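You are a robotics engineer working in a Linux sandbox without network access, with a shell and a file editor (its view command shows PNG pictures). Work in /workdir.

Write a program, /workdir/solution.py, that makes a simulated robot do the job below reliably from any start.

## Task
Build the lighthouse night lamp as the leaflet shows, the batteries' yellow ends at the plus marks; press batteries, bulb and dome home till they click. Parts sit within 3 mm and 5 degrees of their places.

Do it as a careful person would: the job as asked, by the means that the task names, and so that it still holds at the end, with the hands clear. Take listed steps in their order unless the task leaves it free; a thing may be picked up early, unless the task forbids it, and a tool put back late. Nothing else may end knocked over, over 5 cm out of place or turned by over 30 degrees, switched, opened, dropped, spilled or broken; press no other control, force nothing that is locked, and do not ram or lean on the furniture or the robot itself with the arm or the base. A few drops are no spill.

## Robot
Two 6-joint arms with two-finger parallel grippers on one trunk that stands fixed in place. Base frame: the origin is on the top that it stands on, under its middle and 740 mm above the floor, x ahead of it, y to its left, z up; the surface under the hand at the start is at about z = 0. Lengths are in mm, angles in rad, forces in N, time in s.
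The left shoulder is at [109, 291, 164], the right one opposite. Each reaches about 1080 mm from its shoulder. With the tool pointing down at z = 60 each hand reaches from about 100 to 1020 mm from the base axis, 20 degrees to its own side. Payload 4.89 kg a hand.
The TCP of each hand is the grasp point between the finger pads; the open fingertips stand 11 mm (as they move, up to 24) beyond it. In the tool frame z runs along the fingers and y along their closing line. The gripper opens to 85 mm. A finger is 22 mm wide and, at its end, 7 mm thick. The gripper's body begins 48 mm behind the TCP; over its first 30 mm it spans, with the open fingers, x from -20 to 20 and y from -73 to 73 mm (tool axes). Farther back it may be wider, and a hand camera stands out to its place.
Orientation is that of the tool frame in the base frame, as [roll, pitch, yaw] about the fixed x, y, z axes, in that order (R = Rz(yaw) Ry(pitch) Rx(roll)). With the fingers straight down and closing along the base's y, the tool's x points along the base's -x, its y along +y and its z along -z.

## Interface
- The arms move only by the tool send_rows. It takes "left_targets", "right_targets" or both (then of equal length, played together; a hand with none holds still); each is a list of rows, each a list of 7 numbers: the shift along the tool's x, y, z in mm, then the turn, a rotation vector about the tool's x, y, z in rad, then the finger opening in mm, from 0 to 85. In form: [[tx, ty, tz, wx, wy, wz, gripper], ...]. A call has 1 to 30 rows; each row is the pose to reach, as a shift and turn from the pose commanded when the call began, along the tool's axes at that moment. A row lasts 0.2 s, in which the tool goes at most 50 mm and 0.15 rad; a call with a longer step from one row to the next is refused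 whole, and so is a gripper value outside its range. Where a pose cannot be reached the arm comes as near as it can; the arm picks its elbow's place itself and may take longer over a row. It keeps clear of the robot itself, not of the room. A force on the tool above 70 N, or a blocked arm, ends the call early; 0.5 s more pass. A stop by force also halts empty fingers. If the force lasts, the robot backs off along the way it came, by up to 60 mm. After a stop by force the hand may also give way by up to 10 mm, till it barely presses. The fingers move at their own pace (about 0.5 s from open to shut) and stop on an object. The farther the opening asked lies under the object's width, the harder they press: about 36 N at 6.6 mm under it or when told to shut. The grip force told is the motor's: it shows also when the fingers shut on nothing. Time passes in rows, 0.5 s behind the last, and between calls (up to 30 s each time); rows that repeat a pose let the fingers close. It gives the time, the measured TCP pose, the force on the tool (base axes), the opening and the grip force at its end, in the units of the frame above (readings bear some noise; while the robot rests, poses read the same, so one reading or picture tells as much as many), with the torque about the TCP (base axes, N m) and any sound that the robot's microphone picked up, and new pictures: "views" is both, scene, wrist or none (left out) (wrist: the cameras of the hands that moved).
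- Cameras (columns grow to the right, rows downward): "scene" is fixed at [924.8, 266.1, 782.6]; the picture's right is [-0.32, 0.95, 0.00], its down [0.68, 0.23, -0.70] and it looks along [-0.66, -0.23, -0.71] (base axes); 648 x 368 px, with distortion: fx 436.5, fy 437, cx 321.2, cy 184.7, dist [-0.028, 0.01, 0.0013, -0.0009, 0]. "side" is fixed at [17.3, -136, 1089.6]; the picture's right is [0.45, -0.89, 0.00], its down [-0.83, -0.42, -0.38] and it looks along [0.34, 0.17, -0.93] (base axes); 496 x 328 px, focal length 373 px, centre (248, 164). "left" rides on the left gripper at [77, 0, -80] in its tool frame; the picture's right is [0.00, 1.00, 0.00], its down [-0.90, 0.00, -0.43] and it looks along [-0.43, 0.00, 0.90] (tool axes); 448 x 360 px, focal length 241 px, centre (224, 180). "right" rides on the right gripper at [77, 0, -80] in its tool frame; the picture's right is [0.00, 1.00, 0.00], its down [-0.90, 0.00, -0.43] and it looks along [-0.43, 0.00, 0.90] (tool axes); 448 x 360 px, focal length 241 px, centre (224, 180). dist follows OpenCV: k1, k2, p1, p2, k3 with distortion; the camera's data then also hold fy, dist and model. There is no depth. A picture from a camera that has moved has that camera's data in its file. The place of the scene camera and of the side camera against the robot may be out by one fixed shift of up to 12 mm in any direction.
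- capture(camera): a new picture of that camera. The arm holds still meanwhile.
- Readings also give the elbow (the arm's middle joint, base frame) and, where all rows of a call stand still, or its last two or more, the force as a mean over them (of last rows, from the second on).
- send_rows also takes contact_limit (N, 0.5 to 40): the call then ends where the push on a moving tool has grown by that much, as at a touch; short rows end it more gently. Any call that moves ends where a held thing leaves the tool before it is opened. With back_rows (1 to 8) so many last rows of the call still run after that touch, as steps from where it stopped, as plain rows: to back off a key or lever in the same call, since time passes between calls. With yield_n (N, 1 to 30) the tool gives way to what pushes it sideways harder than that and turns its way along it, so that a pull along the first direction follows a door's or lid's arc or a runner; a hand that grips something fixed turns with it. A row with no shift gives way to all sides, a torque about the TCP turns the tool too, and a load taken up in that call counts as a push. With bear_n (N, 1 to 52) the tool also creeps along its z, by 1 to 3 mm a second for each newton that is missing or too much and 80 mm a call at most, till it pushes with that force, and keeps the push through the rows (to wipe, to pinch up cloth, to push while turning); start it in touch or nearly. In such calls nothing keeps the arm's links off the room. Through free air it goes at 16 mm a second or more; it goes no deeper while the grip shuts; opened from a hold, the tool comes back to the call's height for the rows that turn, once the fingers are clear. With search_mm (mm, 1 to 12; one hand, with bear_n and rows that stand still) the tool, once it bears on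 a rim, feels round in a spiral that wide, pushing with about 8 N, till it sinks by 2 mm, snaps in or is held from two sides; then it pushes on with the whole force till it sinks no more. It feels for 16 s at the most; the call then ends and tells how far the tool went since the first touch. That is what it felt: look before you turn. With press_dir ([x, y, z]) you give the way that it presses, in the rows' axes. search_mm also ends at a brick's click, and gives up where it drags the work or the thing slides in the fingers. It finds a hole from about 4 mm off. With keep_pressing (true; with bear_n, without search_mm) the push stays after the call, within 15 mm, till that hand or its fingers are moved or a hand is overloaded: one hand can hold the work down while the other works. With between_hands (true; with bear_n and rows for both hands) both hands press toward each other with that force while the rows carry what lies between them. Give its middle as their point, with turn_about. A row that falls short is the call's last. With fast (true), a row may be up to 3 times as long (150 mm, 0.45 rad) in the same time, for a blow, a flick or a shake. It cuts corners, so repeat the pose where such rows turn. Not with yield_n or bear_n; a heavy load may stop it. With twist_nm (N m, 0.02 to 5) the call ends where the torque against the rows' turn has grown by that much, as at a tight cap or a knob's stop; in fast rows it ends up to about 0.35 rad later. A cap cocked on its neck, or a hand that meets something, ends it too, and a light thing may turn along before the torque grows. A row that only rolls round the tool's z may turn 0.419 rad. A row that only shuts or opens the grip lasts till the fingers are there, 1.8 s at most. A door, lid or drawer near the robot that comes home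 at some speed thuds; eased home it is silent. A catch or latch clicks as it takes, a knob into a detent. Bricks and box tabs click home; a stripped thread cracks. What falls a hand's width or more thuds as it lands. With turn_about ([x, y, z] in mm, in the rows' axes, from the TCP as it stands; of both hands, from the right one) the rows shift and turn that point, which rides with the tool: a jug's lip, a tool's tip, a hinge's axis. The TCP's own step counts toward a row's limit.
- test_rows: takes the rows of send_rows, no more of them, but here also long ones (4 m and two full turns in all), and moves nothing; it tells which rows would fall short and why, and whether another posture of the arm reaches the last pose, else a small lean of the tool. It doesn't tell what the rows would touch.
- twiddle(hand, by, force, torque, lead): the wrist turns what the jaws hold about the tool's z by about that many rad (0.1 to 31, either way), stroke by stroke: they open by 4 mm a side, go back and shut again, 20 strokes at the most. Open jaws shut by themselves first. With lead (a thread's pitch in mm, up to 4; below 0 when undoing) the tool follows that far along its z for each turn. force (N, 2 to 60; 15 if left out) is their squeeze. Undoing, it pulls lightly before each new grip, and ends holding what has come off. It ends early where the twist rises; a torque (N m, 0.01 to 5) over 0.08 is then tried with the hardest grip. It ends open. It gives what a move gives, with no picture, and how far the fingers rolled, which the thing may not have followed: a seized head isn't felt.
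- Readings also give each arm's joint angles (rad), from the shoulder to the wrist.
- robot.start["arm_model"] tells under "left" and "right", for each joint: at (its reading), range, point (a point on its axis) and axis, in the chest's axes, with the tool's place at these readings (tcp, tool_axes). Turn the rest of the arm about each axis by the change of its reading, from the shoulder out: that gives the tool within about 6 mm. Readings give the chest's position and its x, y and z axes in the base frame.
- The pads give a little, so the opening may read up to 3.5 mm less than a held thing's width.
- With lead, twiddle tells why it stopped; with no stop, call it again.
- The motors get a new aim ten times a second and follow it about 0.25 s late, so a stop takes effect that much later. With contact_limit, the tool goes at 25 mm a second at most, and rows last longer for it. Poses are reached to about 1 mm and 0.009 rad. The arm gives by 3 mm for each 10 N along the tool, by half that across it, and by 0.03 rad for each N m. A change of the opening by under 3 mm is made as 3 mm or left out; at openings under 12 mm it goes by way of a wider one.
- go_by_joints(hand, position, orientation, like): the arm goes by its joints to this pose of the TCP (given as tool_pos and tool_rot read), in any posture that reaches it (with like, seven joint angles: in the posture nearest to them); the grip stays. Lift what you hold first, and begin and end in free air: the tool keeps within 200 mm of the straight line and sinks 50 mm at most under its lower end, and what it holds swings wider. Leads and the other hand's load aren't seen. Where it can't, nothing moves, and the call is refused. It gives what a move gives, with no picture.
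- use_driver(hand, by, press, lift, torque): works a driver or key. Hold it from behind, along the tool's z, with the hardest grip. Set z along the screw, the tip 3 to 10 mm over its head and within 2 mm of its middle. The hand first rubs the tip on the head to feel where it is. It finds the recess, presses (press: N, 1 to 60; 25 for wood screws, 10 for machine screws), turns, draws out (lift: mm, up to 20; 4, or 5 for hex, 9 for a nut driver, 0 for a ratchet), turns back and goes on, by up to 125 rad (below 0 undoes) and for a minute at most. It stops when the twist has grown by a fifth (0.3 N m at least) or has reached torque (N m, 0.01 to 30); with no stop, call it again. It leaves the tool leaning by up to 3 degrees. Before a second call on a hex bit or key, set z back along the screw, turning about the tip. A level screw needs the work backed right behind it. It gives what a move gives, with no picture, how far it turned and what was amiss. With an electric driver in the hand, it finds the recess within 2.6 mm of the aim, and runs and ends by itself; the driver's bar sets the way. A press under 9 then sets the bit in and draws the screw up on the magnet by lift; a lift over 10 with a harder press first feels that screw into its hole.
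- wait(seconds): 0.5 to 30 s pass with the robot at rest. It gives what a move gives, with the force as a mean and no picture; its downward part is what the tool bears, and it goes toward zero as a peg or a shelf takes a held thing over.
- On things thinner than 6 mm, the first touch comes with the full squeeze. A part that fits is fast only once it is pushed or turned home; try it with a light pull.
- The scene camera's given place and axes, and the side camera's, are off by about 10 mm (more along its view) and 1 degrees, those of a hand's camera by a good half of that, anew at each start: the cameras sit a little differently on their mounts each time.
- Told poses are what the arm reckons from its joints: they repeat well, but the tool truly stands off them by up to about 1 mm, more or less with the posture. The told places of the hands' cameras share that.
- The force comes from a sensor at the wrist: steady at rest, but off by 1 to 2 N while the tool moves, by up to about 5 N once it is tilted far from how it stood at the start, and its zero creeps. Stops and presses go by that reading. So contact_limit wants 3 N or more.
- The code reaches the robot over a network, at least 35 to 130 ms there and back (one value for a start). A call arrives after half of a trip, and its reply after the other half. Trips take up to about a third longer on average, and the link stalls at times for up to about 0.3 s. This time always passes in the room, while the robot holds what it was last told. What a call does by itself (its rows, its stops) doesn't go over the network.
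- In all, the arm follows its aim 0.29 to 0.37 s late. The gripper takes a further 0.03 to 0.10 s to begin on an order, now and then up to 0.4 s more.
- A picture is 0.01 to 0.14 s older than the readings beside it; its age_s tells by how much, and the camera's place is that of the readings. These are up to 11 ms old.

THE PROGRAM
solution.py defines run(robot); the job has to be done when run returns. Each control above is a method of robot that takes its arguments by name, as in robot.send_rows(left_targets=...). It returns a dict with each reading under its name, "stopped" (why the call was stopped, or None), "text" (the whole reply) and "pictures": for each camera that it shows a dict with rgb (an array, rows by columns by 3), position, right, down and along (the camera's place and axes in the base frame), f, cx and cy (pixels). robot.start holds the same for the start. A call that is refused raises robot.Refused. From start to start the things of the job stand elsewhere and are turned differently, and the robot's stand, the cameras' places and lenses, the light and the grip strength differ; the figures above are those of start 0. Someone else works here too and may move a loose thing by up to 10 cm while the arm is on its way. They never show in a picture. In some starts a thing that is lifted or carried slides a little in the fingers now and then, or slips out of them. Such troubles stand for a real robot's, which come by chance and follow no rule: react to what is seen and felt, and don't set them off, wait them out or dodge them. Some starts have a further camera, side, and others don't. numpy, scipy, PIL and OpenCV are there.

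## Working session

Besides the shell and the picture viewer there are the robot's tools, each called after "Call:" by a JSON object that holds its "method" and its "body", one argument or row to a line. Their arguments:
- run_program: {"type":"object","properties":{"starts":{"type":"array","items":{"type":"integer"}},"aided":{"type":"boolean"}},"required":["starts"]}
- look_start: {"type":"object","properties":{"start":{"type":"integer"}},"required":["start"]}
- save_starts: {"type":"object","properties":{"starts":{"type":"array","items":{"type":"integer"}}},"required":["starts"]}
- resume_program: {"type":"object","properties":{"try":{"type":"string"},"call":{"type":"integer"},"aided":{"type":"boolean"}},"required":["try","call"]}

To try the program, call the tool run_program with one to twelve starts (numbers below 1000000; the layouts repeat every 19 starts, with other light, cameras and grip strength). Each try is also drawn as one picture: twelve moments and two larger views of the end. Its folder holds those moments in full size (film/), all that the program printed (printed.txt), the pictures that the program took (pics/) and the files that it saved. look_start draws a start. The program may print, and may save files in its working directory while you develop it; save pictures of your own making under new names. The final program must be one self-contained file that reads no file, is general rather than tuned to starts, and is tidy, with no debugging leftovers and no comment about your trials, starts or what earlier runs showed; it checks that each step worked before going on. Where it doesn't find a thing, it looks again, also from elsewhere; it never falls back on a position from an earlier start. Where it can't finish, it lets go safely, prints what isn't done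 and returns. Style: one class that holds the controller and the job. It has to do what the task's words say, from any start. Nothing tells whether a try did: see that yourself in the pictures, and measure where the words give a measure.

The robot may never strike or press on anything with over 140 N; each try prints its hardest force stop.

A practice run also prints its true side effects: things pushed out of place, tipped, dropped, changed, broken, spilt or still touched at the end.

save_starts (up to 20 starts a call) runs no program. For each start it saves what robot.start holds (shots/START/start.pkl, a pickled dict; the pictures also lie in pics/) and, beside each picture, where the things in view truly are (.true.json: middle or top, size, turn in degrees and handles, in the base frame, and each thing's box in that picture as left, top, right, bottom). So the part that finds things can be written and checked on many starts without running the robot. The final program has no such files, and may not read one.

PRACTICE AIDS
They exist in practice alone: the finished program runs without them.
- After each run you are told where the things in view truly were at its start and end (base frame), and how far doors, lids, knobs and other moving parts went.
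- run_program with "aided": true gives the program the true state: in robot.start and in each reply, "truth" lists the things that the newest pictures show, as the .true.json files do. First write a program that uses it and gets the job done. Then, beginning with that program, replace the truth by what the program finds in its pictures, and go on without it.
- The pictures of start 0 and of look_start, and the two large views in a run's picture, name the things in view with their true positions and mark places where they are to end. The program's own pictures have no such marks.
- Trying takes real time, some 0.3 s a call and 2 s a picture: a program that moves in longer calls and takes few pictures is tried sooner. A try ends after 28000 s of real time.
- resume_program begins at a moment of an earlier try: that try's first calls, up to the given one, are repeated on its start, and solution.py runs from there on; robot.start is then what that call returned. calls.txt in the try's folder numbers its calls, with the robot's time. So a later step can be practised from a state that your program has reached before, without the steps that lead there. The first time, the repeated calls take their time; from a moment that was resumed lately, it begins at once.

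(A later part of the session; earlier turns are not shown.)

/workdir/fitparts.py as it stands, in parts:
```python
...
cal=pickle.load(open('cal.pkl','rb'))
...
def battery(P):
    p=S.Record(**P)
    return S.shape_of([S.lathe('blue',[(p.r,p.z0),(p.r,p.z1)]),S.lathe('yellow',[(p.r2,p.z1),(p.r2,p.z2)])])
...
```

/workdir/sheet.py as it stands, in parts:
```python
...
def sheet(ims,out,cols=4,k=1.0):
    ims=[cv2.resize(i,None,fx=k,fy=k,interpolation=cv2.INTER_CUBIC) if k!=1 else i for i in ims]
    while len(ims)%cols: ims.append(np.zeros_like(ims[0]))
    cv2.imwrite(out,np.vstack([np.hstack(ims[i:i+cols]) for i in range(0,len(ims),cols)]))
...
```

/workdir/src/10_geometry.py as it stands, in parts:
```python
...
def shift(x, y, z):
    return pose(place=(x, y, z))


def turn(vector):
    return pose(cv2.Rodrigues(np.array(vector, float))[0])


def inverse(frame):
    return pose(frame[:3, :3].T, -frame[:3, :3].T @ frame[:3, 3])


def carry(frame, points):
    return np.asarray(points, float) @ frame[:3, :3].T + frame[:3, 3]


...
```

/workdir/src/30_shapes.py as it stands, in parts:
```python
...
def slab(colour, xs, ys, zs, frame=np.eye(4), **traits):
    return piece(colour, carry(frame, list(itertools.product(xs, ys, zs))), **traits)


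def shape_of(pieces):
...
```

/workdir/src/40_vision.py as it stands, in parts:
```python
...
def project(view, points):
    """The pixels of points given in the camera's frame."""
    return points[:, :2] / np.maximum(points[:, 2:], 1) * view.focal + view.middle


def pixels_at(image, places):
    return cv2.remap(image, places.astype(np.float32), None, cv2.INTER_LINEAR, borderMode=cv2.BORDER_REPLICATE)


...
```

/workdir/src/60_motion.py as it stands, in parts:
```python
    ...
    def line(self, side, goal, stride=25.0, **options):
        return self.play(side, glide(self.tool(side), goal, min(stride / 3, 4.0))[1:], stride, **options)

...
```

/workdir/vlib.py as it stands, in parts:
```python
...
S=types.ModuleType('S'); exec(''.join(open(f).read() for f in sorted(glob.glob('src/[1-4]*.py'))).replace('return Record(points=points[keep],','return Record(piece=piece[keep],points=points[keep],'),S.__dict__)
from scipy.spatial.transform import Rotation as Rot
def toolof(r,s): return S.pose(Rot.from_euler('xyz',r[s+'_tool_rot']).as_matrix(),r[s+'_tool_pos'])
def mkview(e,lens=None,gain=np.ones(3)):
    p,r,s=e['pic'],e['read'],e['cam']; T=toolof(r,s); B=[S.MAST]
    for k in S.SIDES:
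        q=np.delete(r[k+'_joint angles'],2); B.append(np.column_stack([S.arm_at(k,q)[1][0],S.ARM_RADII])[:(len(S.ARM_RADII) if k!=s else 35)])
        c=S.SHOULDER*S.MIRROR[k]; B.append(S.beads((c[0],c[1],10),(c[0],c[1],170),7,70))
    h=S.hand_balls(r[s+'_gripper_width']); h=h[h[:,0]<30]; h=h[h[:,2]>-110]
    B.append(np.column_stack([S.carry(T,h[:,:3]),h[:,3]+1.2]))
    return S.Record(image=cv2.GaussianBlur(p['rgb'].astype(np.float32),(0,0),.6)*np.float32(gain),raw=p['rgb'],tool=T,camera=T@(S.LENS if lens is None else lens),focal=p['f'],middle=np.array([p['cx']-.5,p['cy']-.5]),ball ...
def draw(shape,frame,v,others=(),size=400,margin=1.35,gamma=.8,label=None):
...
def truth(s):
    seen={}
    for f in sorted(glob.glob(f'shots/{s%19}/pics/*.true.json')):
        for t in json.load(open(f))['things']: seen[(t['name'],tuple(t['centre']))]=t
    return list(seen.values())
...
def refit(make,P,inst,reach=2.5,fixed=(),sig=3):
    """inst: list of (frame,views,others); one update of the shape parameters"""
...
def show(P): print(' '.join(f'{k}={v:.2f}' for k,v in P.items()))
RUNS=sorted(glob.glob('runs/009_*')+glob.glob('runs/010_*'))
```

View /workdir/v/a.png

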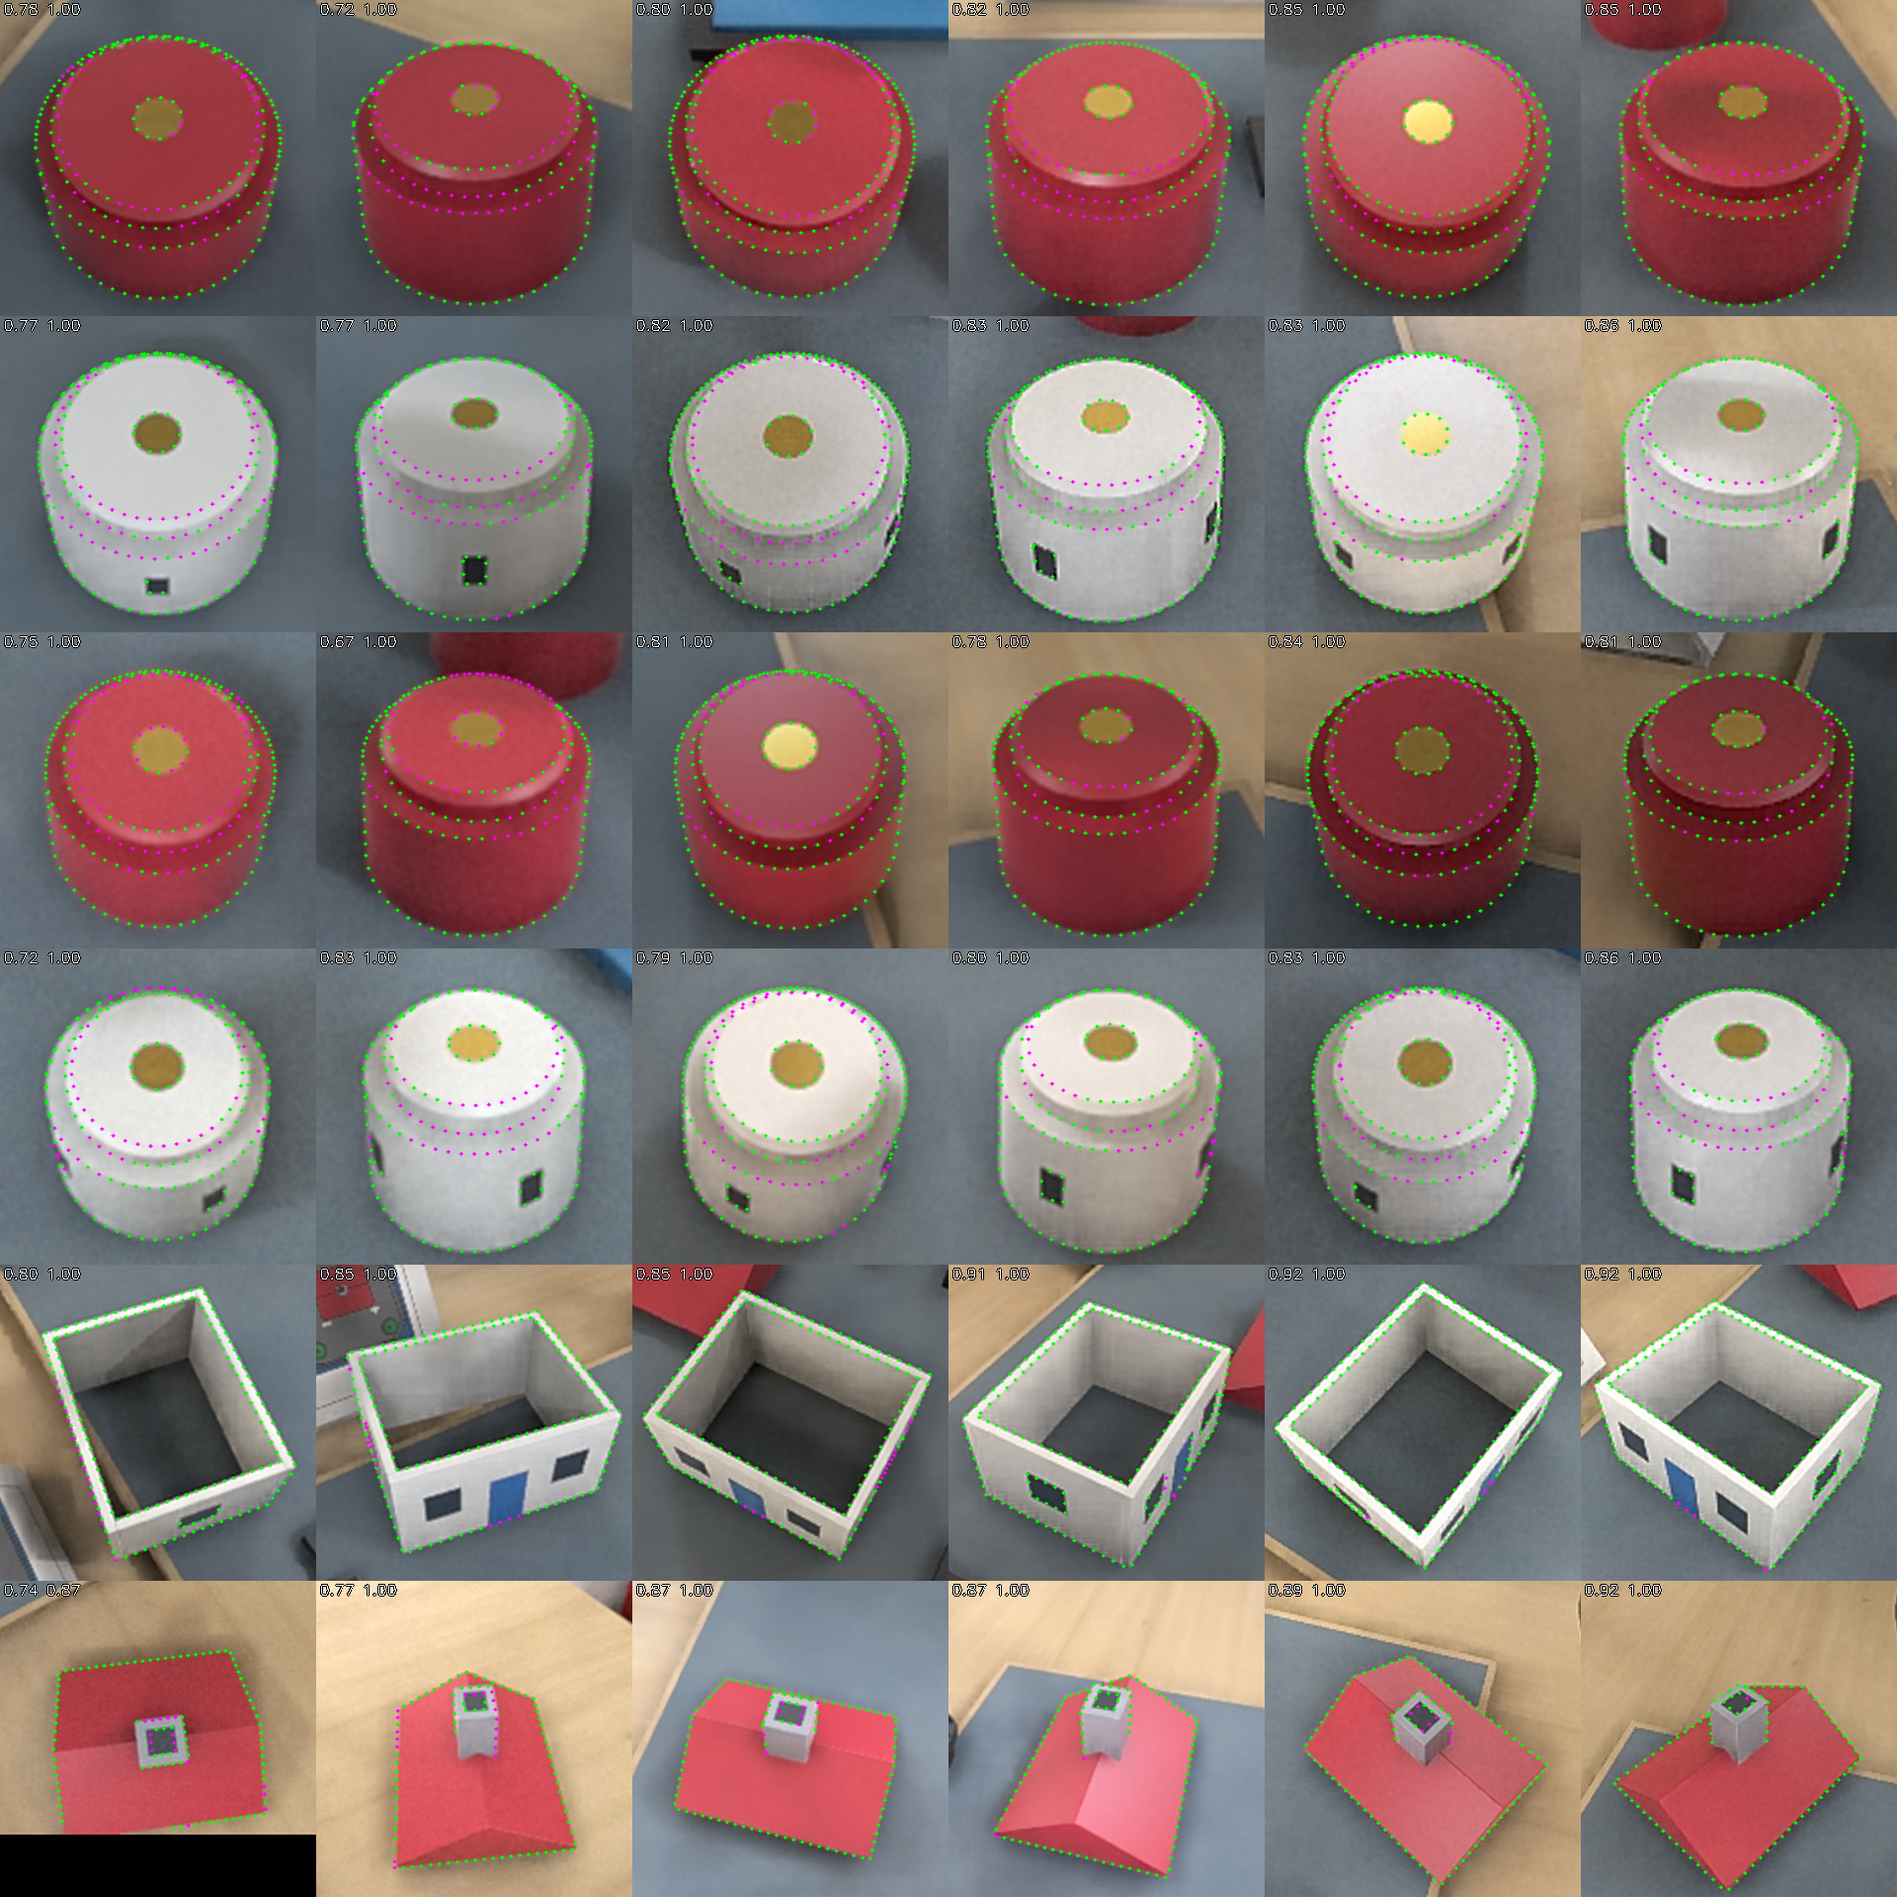

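```bash
cd /workdir; time python3 fitparts.py gallery tube dome tree battery bulb
```

```text
lantern gallery 12
s0=20.81 s1=21.00 d0=8.53 d1=12.05 R=27.56 Rr=27.88 r0=20.48 h=20.56 Ri=24.92 hi=19.53 b0=13.26 b1=13.27 bh=16.56 so=4.57
   0.80/0.7 0.72/0.8/T18:18 0.73/0.6 0.63/0.6 0.69/0.5 0.75/0.6 0.78/0.6/T22:23 0.75/0.5 0.68/0.7/T19:19 0.80/0.7/T19:20 0.80/0.7 0.68/0.6
lantern tube 9
R=16.55 r=13.37 h=31.69
   0.78/0.4 0.75/0.2 0.72/0.6 0.58/0.6 0.80/0.2 0.67/0.6 0.83/1.0/T20:20 0.84/0.3 0.63/0.2
lantern dome 11
pr=12.65 z0=4.49 r0=19.15 r1=19.53 r2=18.99 r3=16.98 r4=12.33 r5=4.00 z5=24.49 f=1.67 h=31.05
   0.79/0.4 0.82/0.9 0.89/1.1/T28:27 0.84/0.4 0.89/0.5 0.81/0.1 0.66/0.4 0.88/0.5/T25:24 0.85/0.3 0.86/0.4 0.87/0.8/T29:27
poplar tree 23
t=6.65 z0=11.15 r0=8.60 r1=10.74 r2=11.01 r3=11.71 r4=11.07 r5=9.17 r6=5.09 r7=2.62 h=55.05
   0.77/0.7 0.77/0.5 0.78/0.4 0.85/1.1 0.78/0.2 0.85/0.7/T90:90 0.71/0.8/T101:101 0.79/0.2 0.79/0.4 0.69/0.5 0.72/0.6 0.84/0.3/T90:90 0.69/0.5 0.70/0.1 0.80/0.3 0.80/0.4 0.69/0.6 0.73/0.6 0.73/0.5 0.79/0.6 0.85/0.9 0.78/0.3 0.81/0.6
lamp battery 17
r=6.73 r2=7.12 z0=1.39 z1=33.77 z2=49.30
   0.71/1.0 0.78/1.0 0.79/0.7 0.77/0.9 0.79/1.0 0.80/1.1 0.79/0.9 0.86/1.1 0.79/1.5/T74:90 0.76/1.0 0.77/0.7 0.70/1.5/T22:90 0.73/1.0 0.78/0.4 0.73/1.0 0.69/0.6 0.67/1.2
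lantern bulb 12
b0=3.60 b1=4.02 z0=5.18 r0=7.00 r1=7.15 r2=6.36 r3=5.25 r4=2.91 h=24.80
   0.70/1.3/T128:127 0.82/0.8/T90:90 0.75/0.5/T90:90 0.83/0.6/T90:90 0.74/0.3/T90:90 0.62/0.6/T114:114 0.82/0.8/T90:90 0.57/0.7/T90:90 0.73/0.6/T90:90 0.73/0.3/T90:90 0.82/0.9/T127:128 0.63/0.4/T90:90
real	0m12.322s
user	0m11.656s
sys	0m0.495s
```

View /workdir/v/a.png

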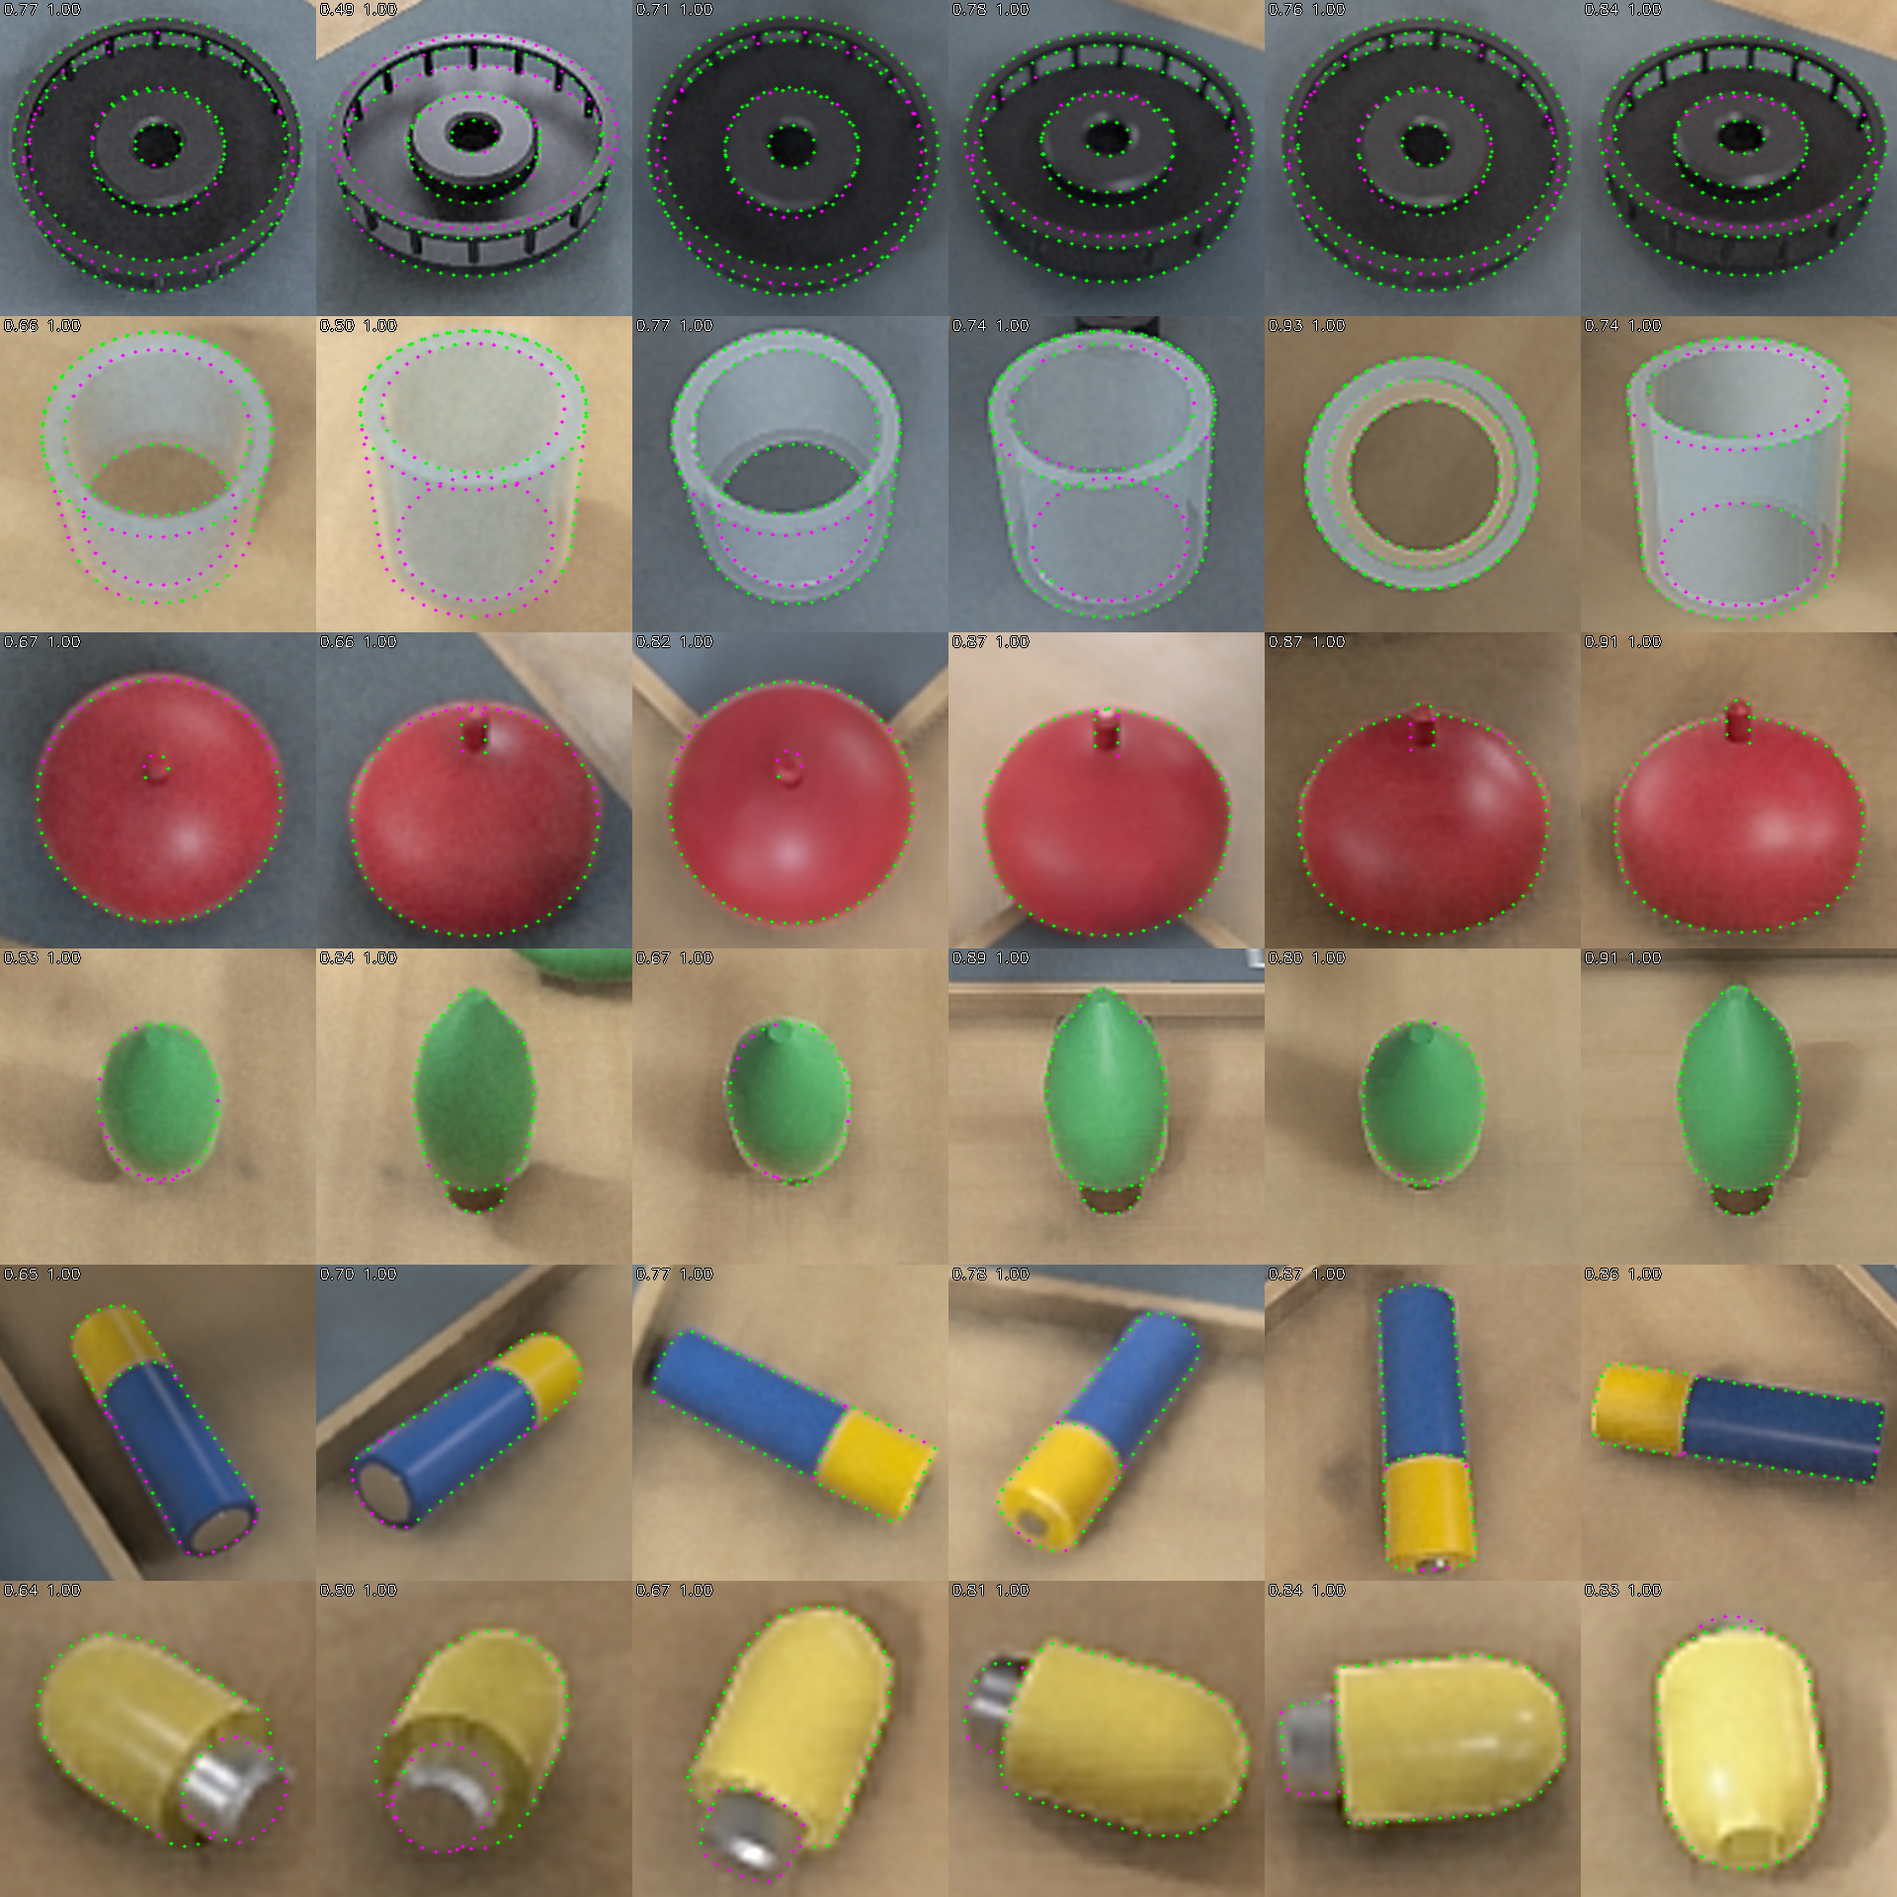

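```bash
cd /workdir && cat > tmp.py <<'E'
from fitparts import *
import cv2
# battery offset along axis, leaflet, cradles
PP=pickle.load(open('Pparts.pkl','rb')); sh=battery(PP['lamp battery']); off=[]; ims=[]; inst=[]
def leaf(P):
    p=S.Record(**P); return S.shape_of([S.slab('white',(0,3),(-p.w,p.w),(0,p.h),S.shift(p.x,0,p.z)@S.turn(S.Y*p.a*S.DEG))])
P=dict(w=210,h=297,x=0,z=1,a=27)
for d in RUNS:
    L=pickle.load(open(d+'/log.pkl','rb')); s=int(d.split('start')[1])
    mk=lambda e: mkview(e,cal[d,e['cam']]['lens'],cal[d,e['cam']]['gain'])
    for k in {e['name'] for e in L if isinstance(e['name'],tuple) and 'batt' in e['name'][0]}:
        es=[e for e in L if e['name']==k]; t=es[-1]['things'][k]
        if t['centre'][2]!=7: continue
        r=max((S.fit(sh,S.shift(*t['centre'])@S.turn(S.Z*np.radians(t['yaw']))@S.turn(S.Y*g*np.pi/2)@S.shift(0,0,-25),[mk(e) for e in es],[],[2,2,.01,1e-4,1e-4,.1]) for g in (1,-1)),key=lambda r:r.score)
        off.append(S.carry(S.inverse(r.frame),t['centre'])[2])
    t=[t for t in truth(s) if 'leaf' in t['name']][0]
    F=S.shift(*t['centre'][:2],0)@S.turn(S.Z*np.radians(t['yaw']+90))@S.shift(-96.5,0,0)
    inst.append((F,[mk(e) for e in L[:14]],[]))
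print(np.mean(off),np.std(off))
for r in (8,5,3,2): P=refit(leaf,P,inst,r,sig=.1); show(P)
ims=[draw(leaf(P),i[0],i[1][k],size=480,margin=1) for i in inst[3:5] for k in (0,2,3,7)]
sheet(ims,'v/a.png',4)
# board fittings, top view
d='runs/010_start3'; L=pickle.load(open(d+'/log.pkl','rb')); out=[]
for (xr,yr,z,names) in (((170,290),(-130,-40),12,('keeper','batt','gallery','cal')),((-400,-150),(-135,-65),5,('tube','narrowest','bulb'))):
  for e in L:
    if any(n in str(e['name']) for n in names):
        v=mkview(e,cal[d,e['cam']]['lens']); F=cal[d,e['cam']]['F']; xs=np.arange(*xr,.25); ys=np.arange(yr[1],yr[0],-.25)
        X=np.stack(np.broadcast_arrays(xs[None],ys[:,None],z),-1).reshape(-1,3); uv=S.project(v,S.carry(S.inverse(v.camera)@F,X))
        if np.mean(np.all((uv>0)&(uv<[448,360]),1))<.75: continue
        im=S.pixels_at(np.ascontiguousarray(v.raw[...,::-1]),uv.reshape(len(ys),len(xs),2)); im=(255*(im/255)**.6).astype(np.uint8)
        for x in range(xr[0],xr[1],10): cv2.line(im,((x-xr[0])*4,0),((x-xr[0])*4,999),(0,200,200) if x%50 else (0,0,255),1)
        for y in range(-130,yr[1],10): cv2.line(im,(0,(yr[1]-y)*4),(2000,(yr[1]-y)*4),(0,200,200) if y%50 else (0,0,255),1)
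        c=np.zeros((360,1000,3),np.uint8); c[:im.shape[0],:im.shape[1]]=im; out.append((xr[0],c))
sheet([c for k,c in out if k>0][:2]+[c for k,c in out if k<0][:2],'v/b.png',2)
E
python3 tmp.py
```

```text
25.916613160116015 0.27341831305159886
w=210.05 h=297.00 x=0.37 z=2.41 a=26.94
w=210.05 h=297.00 x=0.55 z=2.30 a=26.75
w=210.06 h=297.00 x=1.04 z=1.58 a=26.37
w=210.11 h=297.00 x=1.32 z=1.13 a=26.01
```

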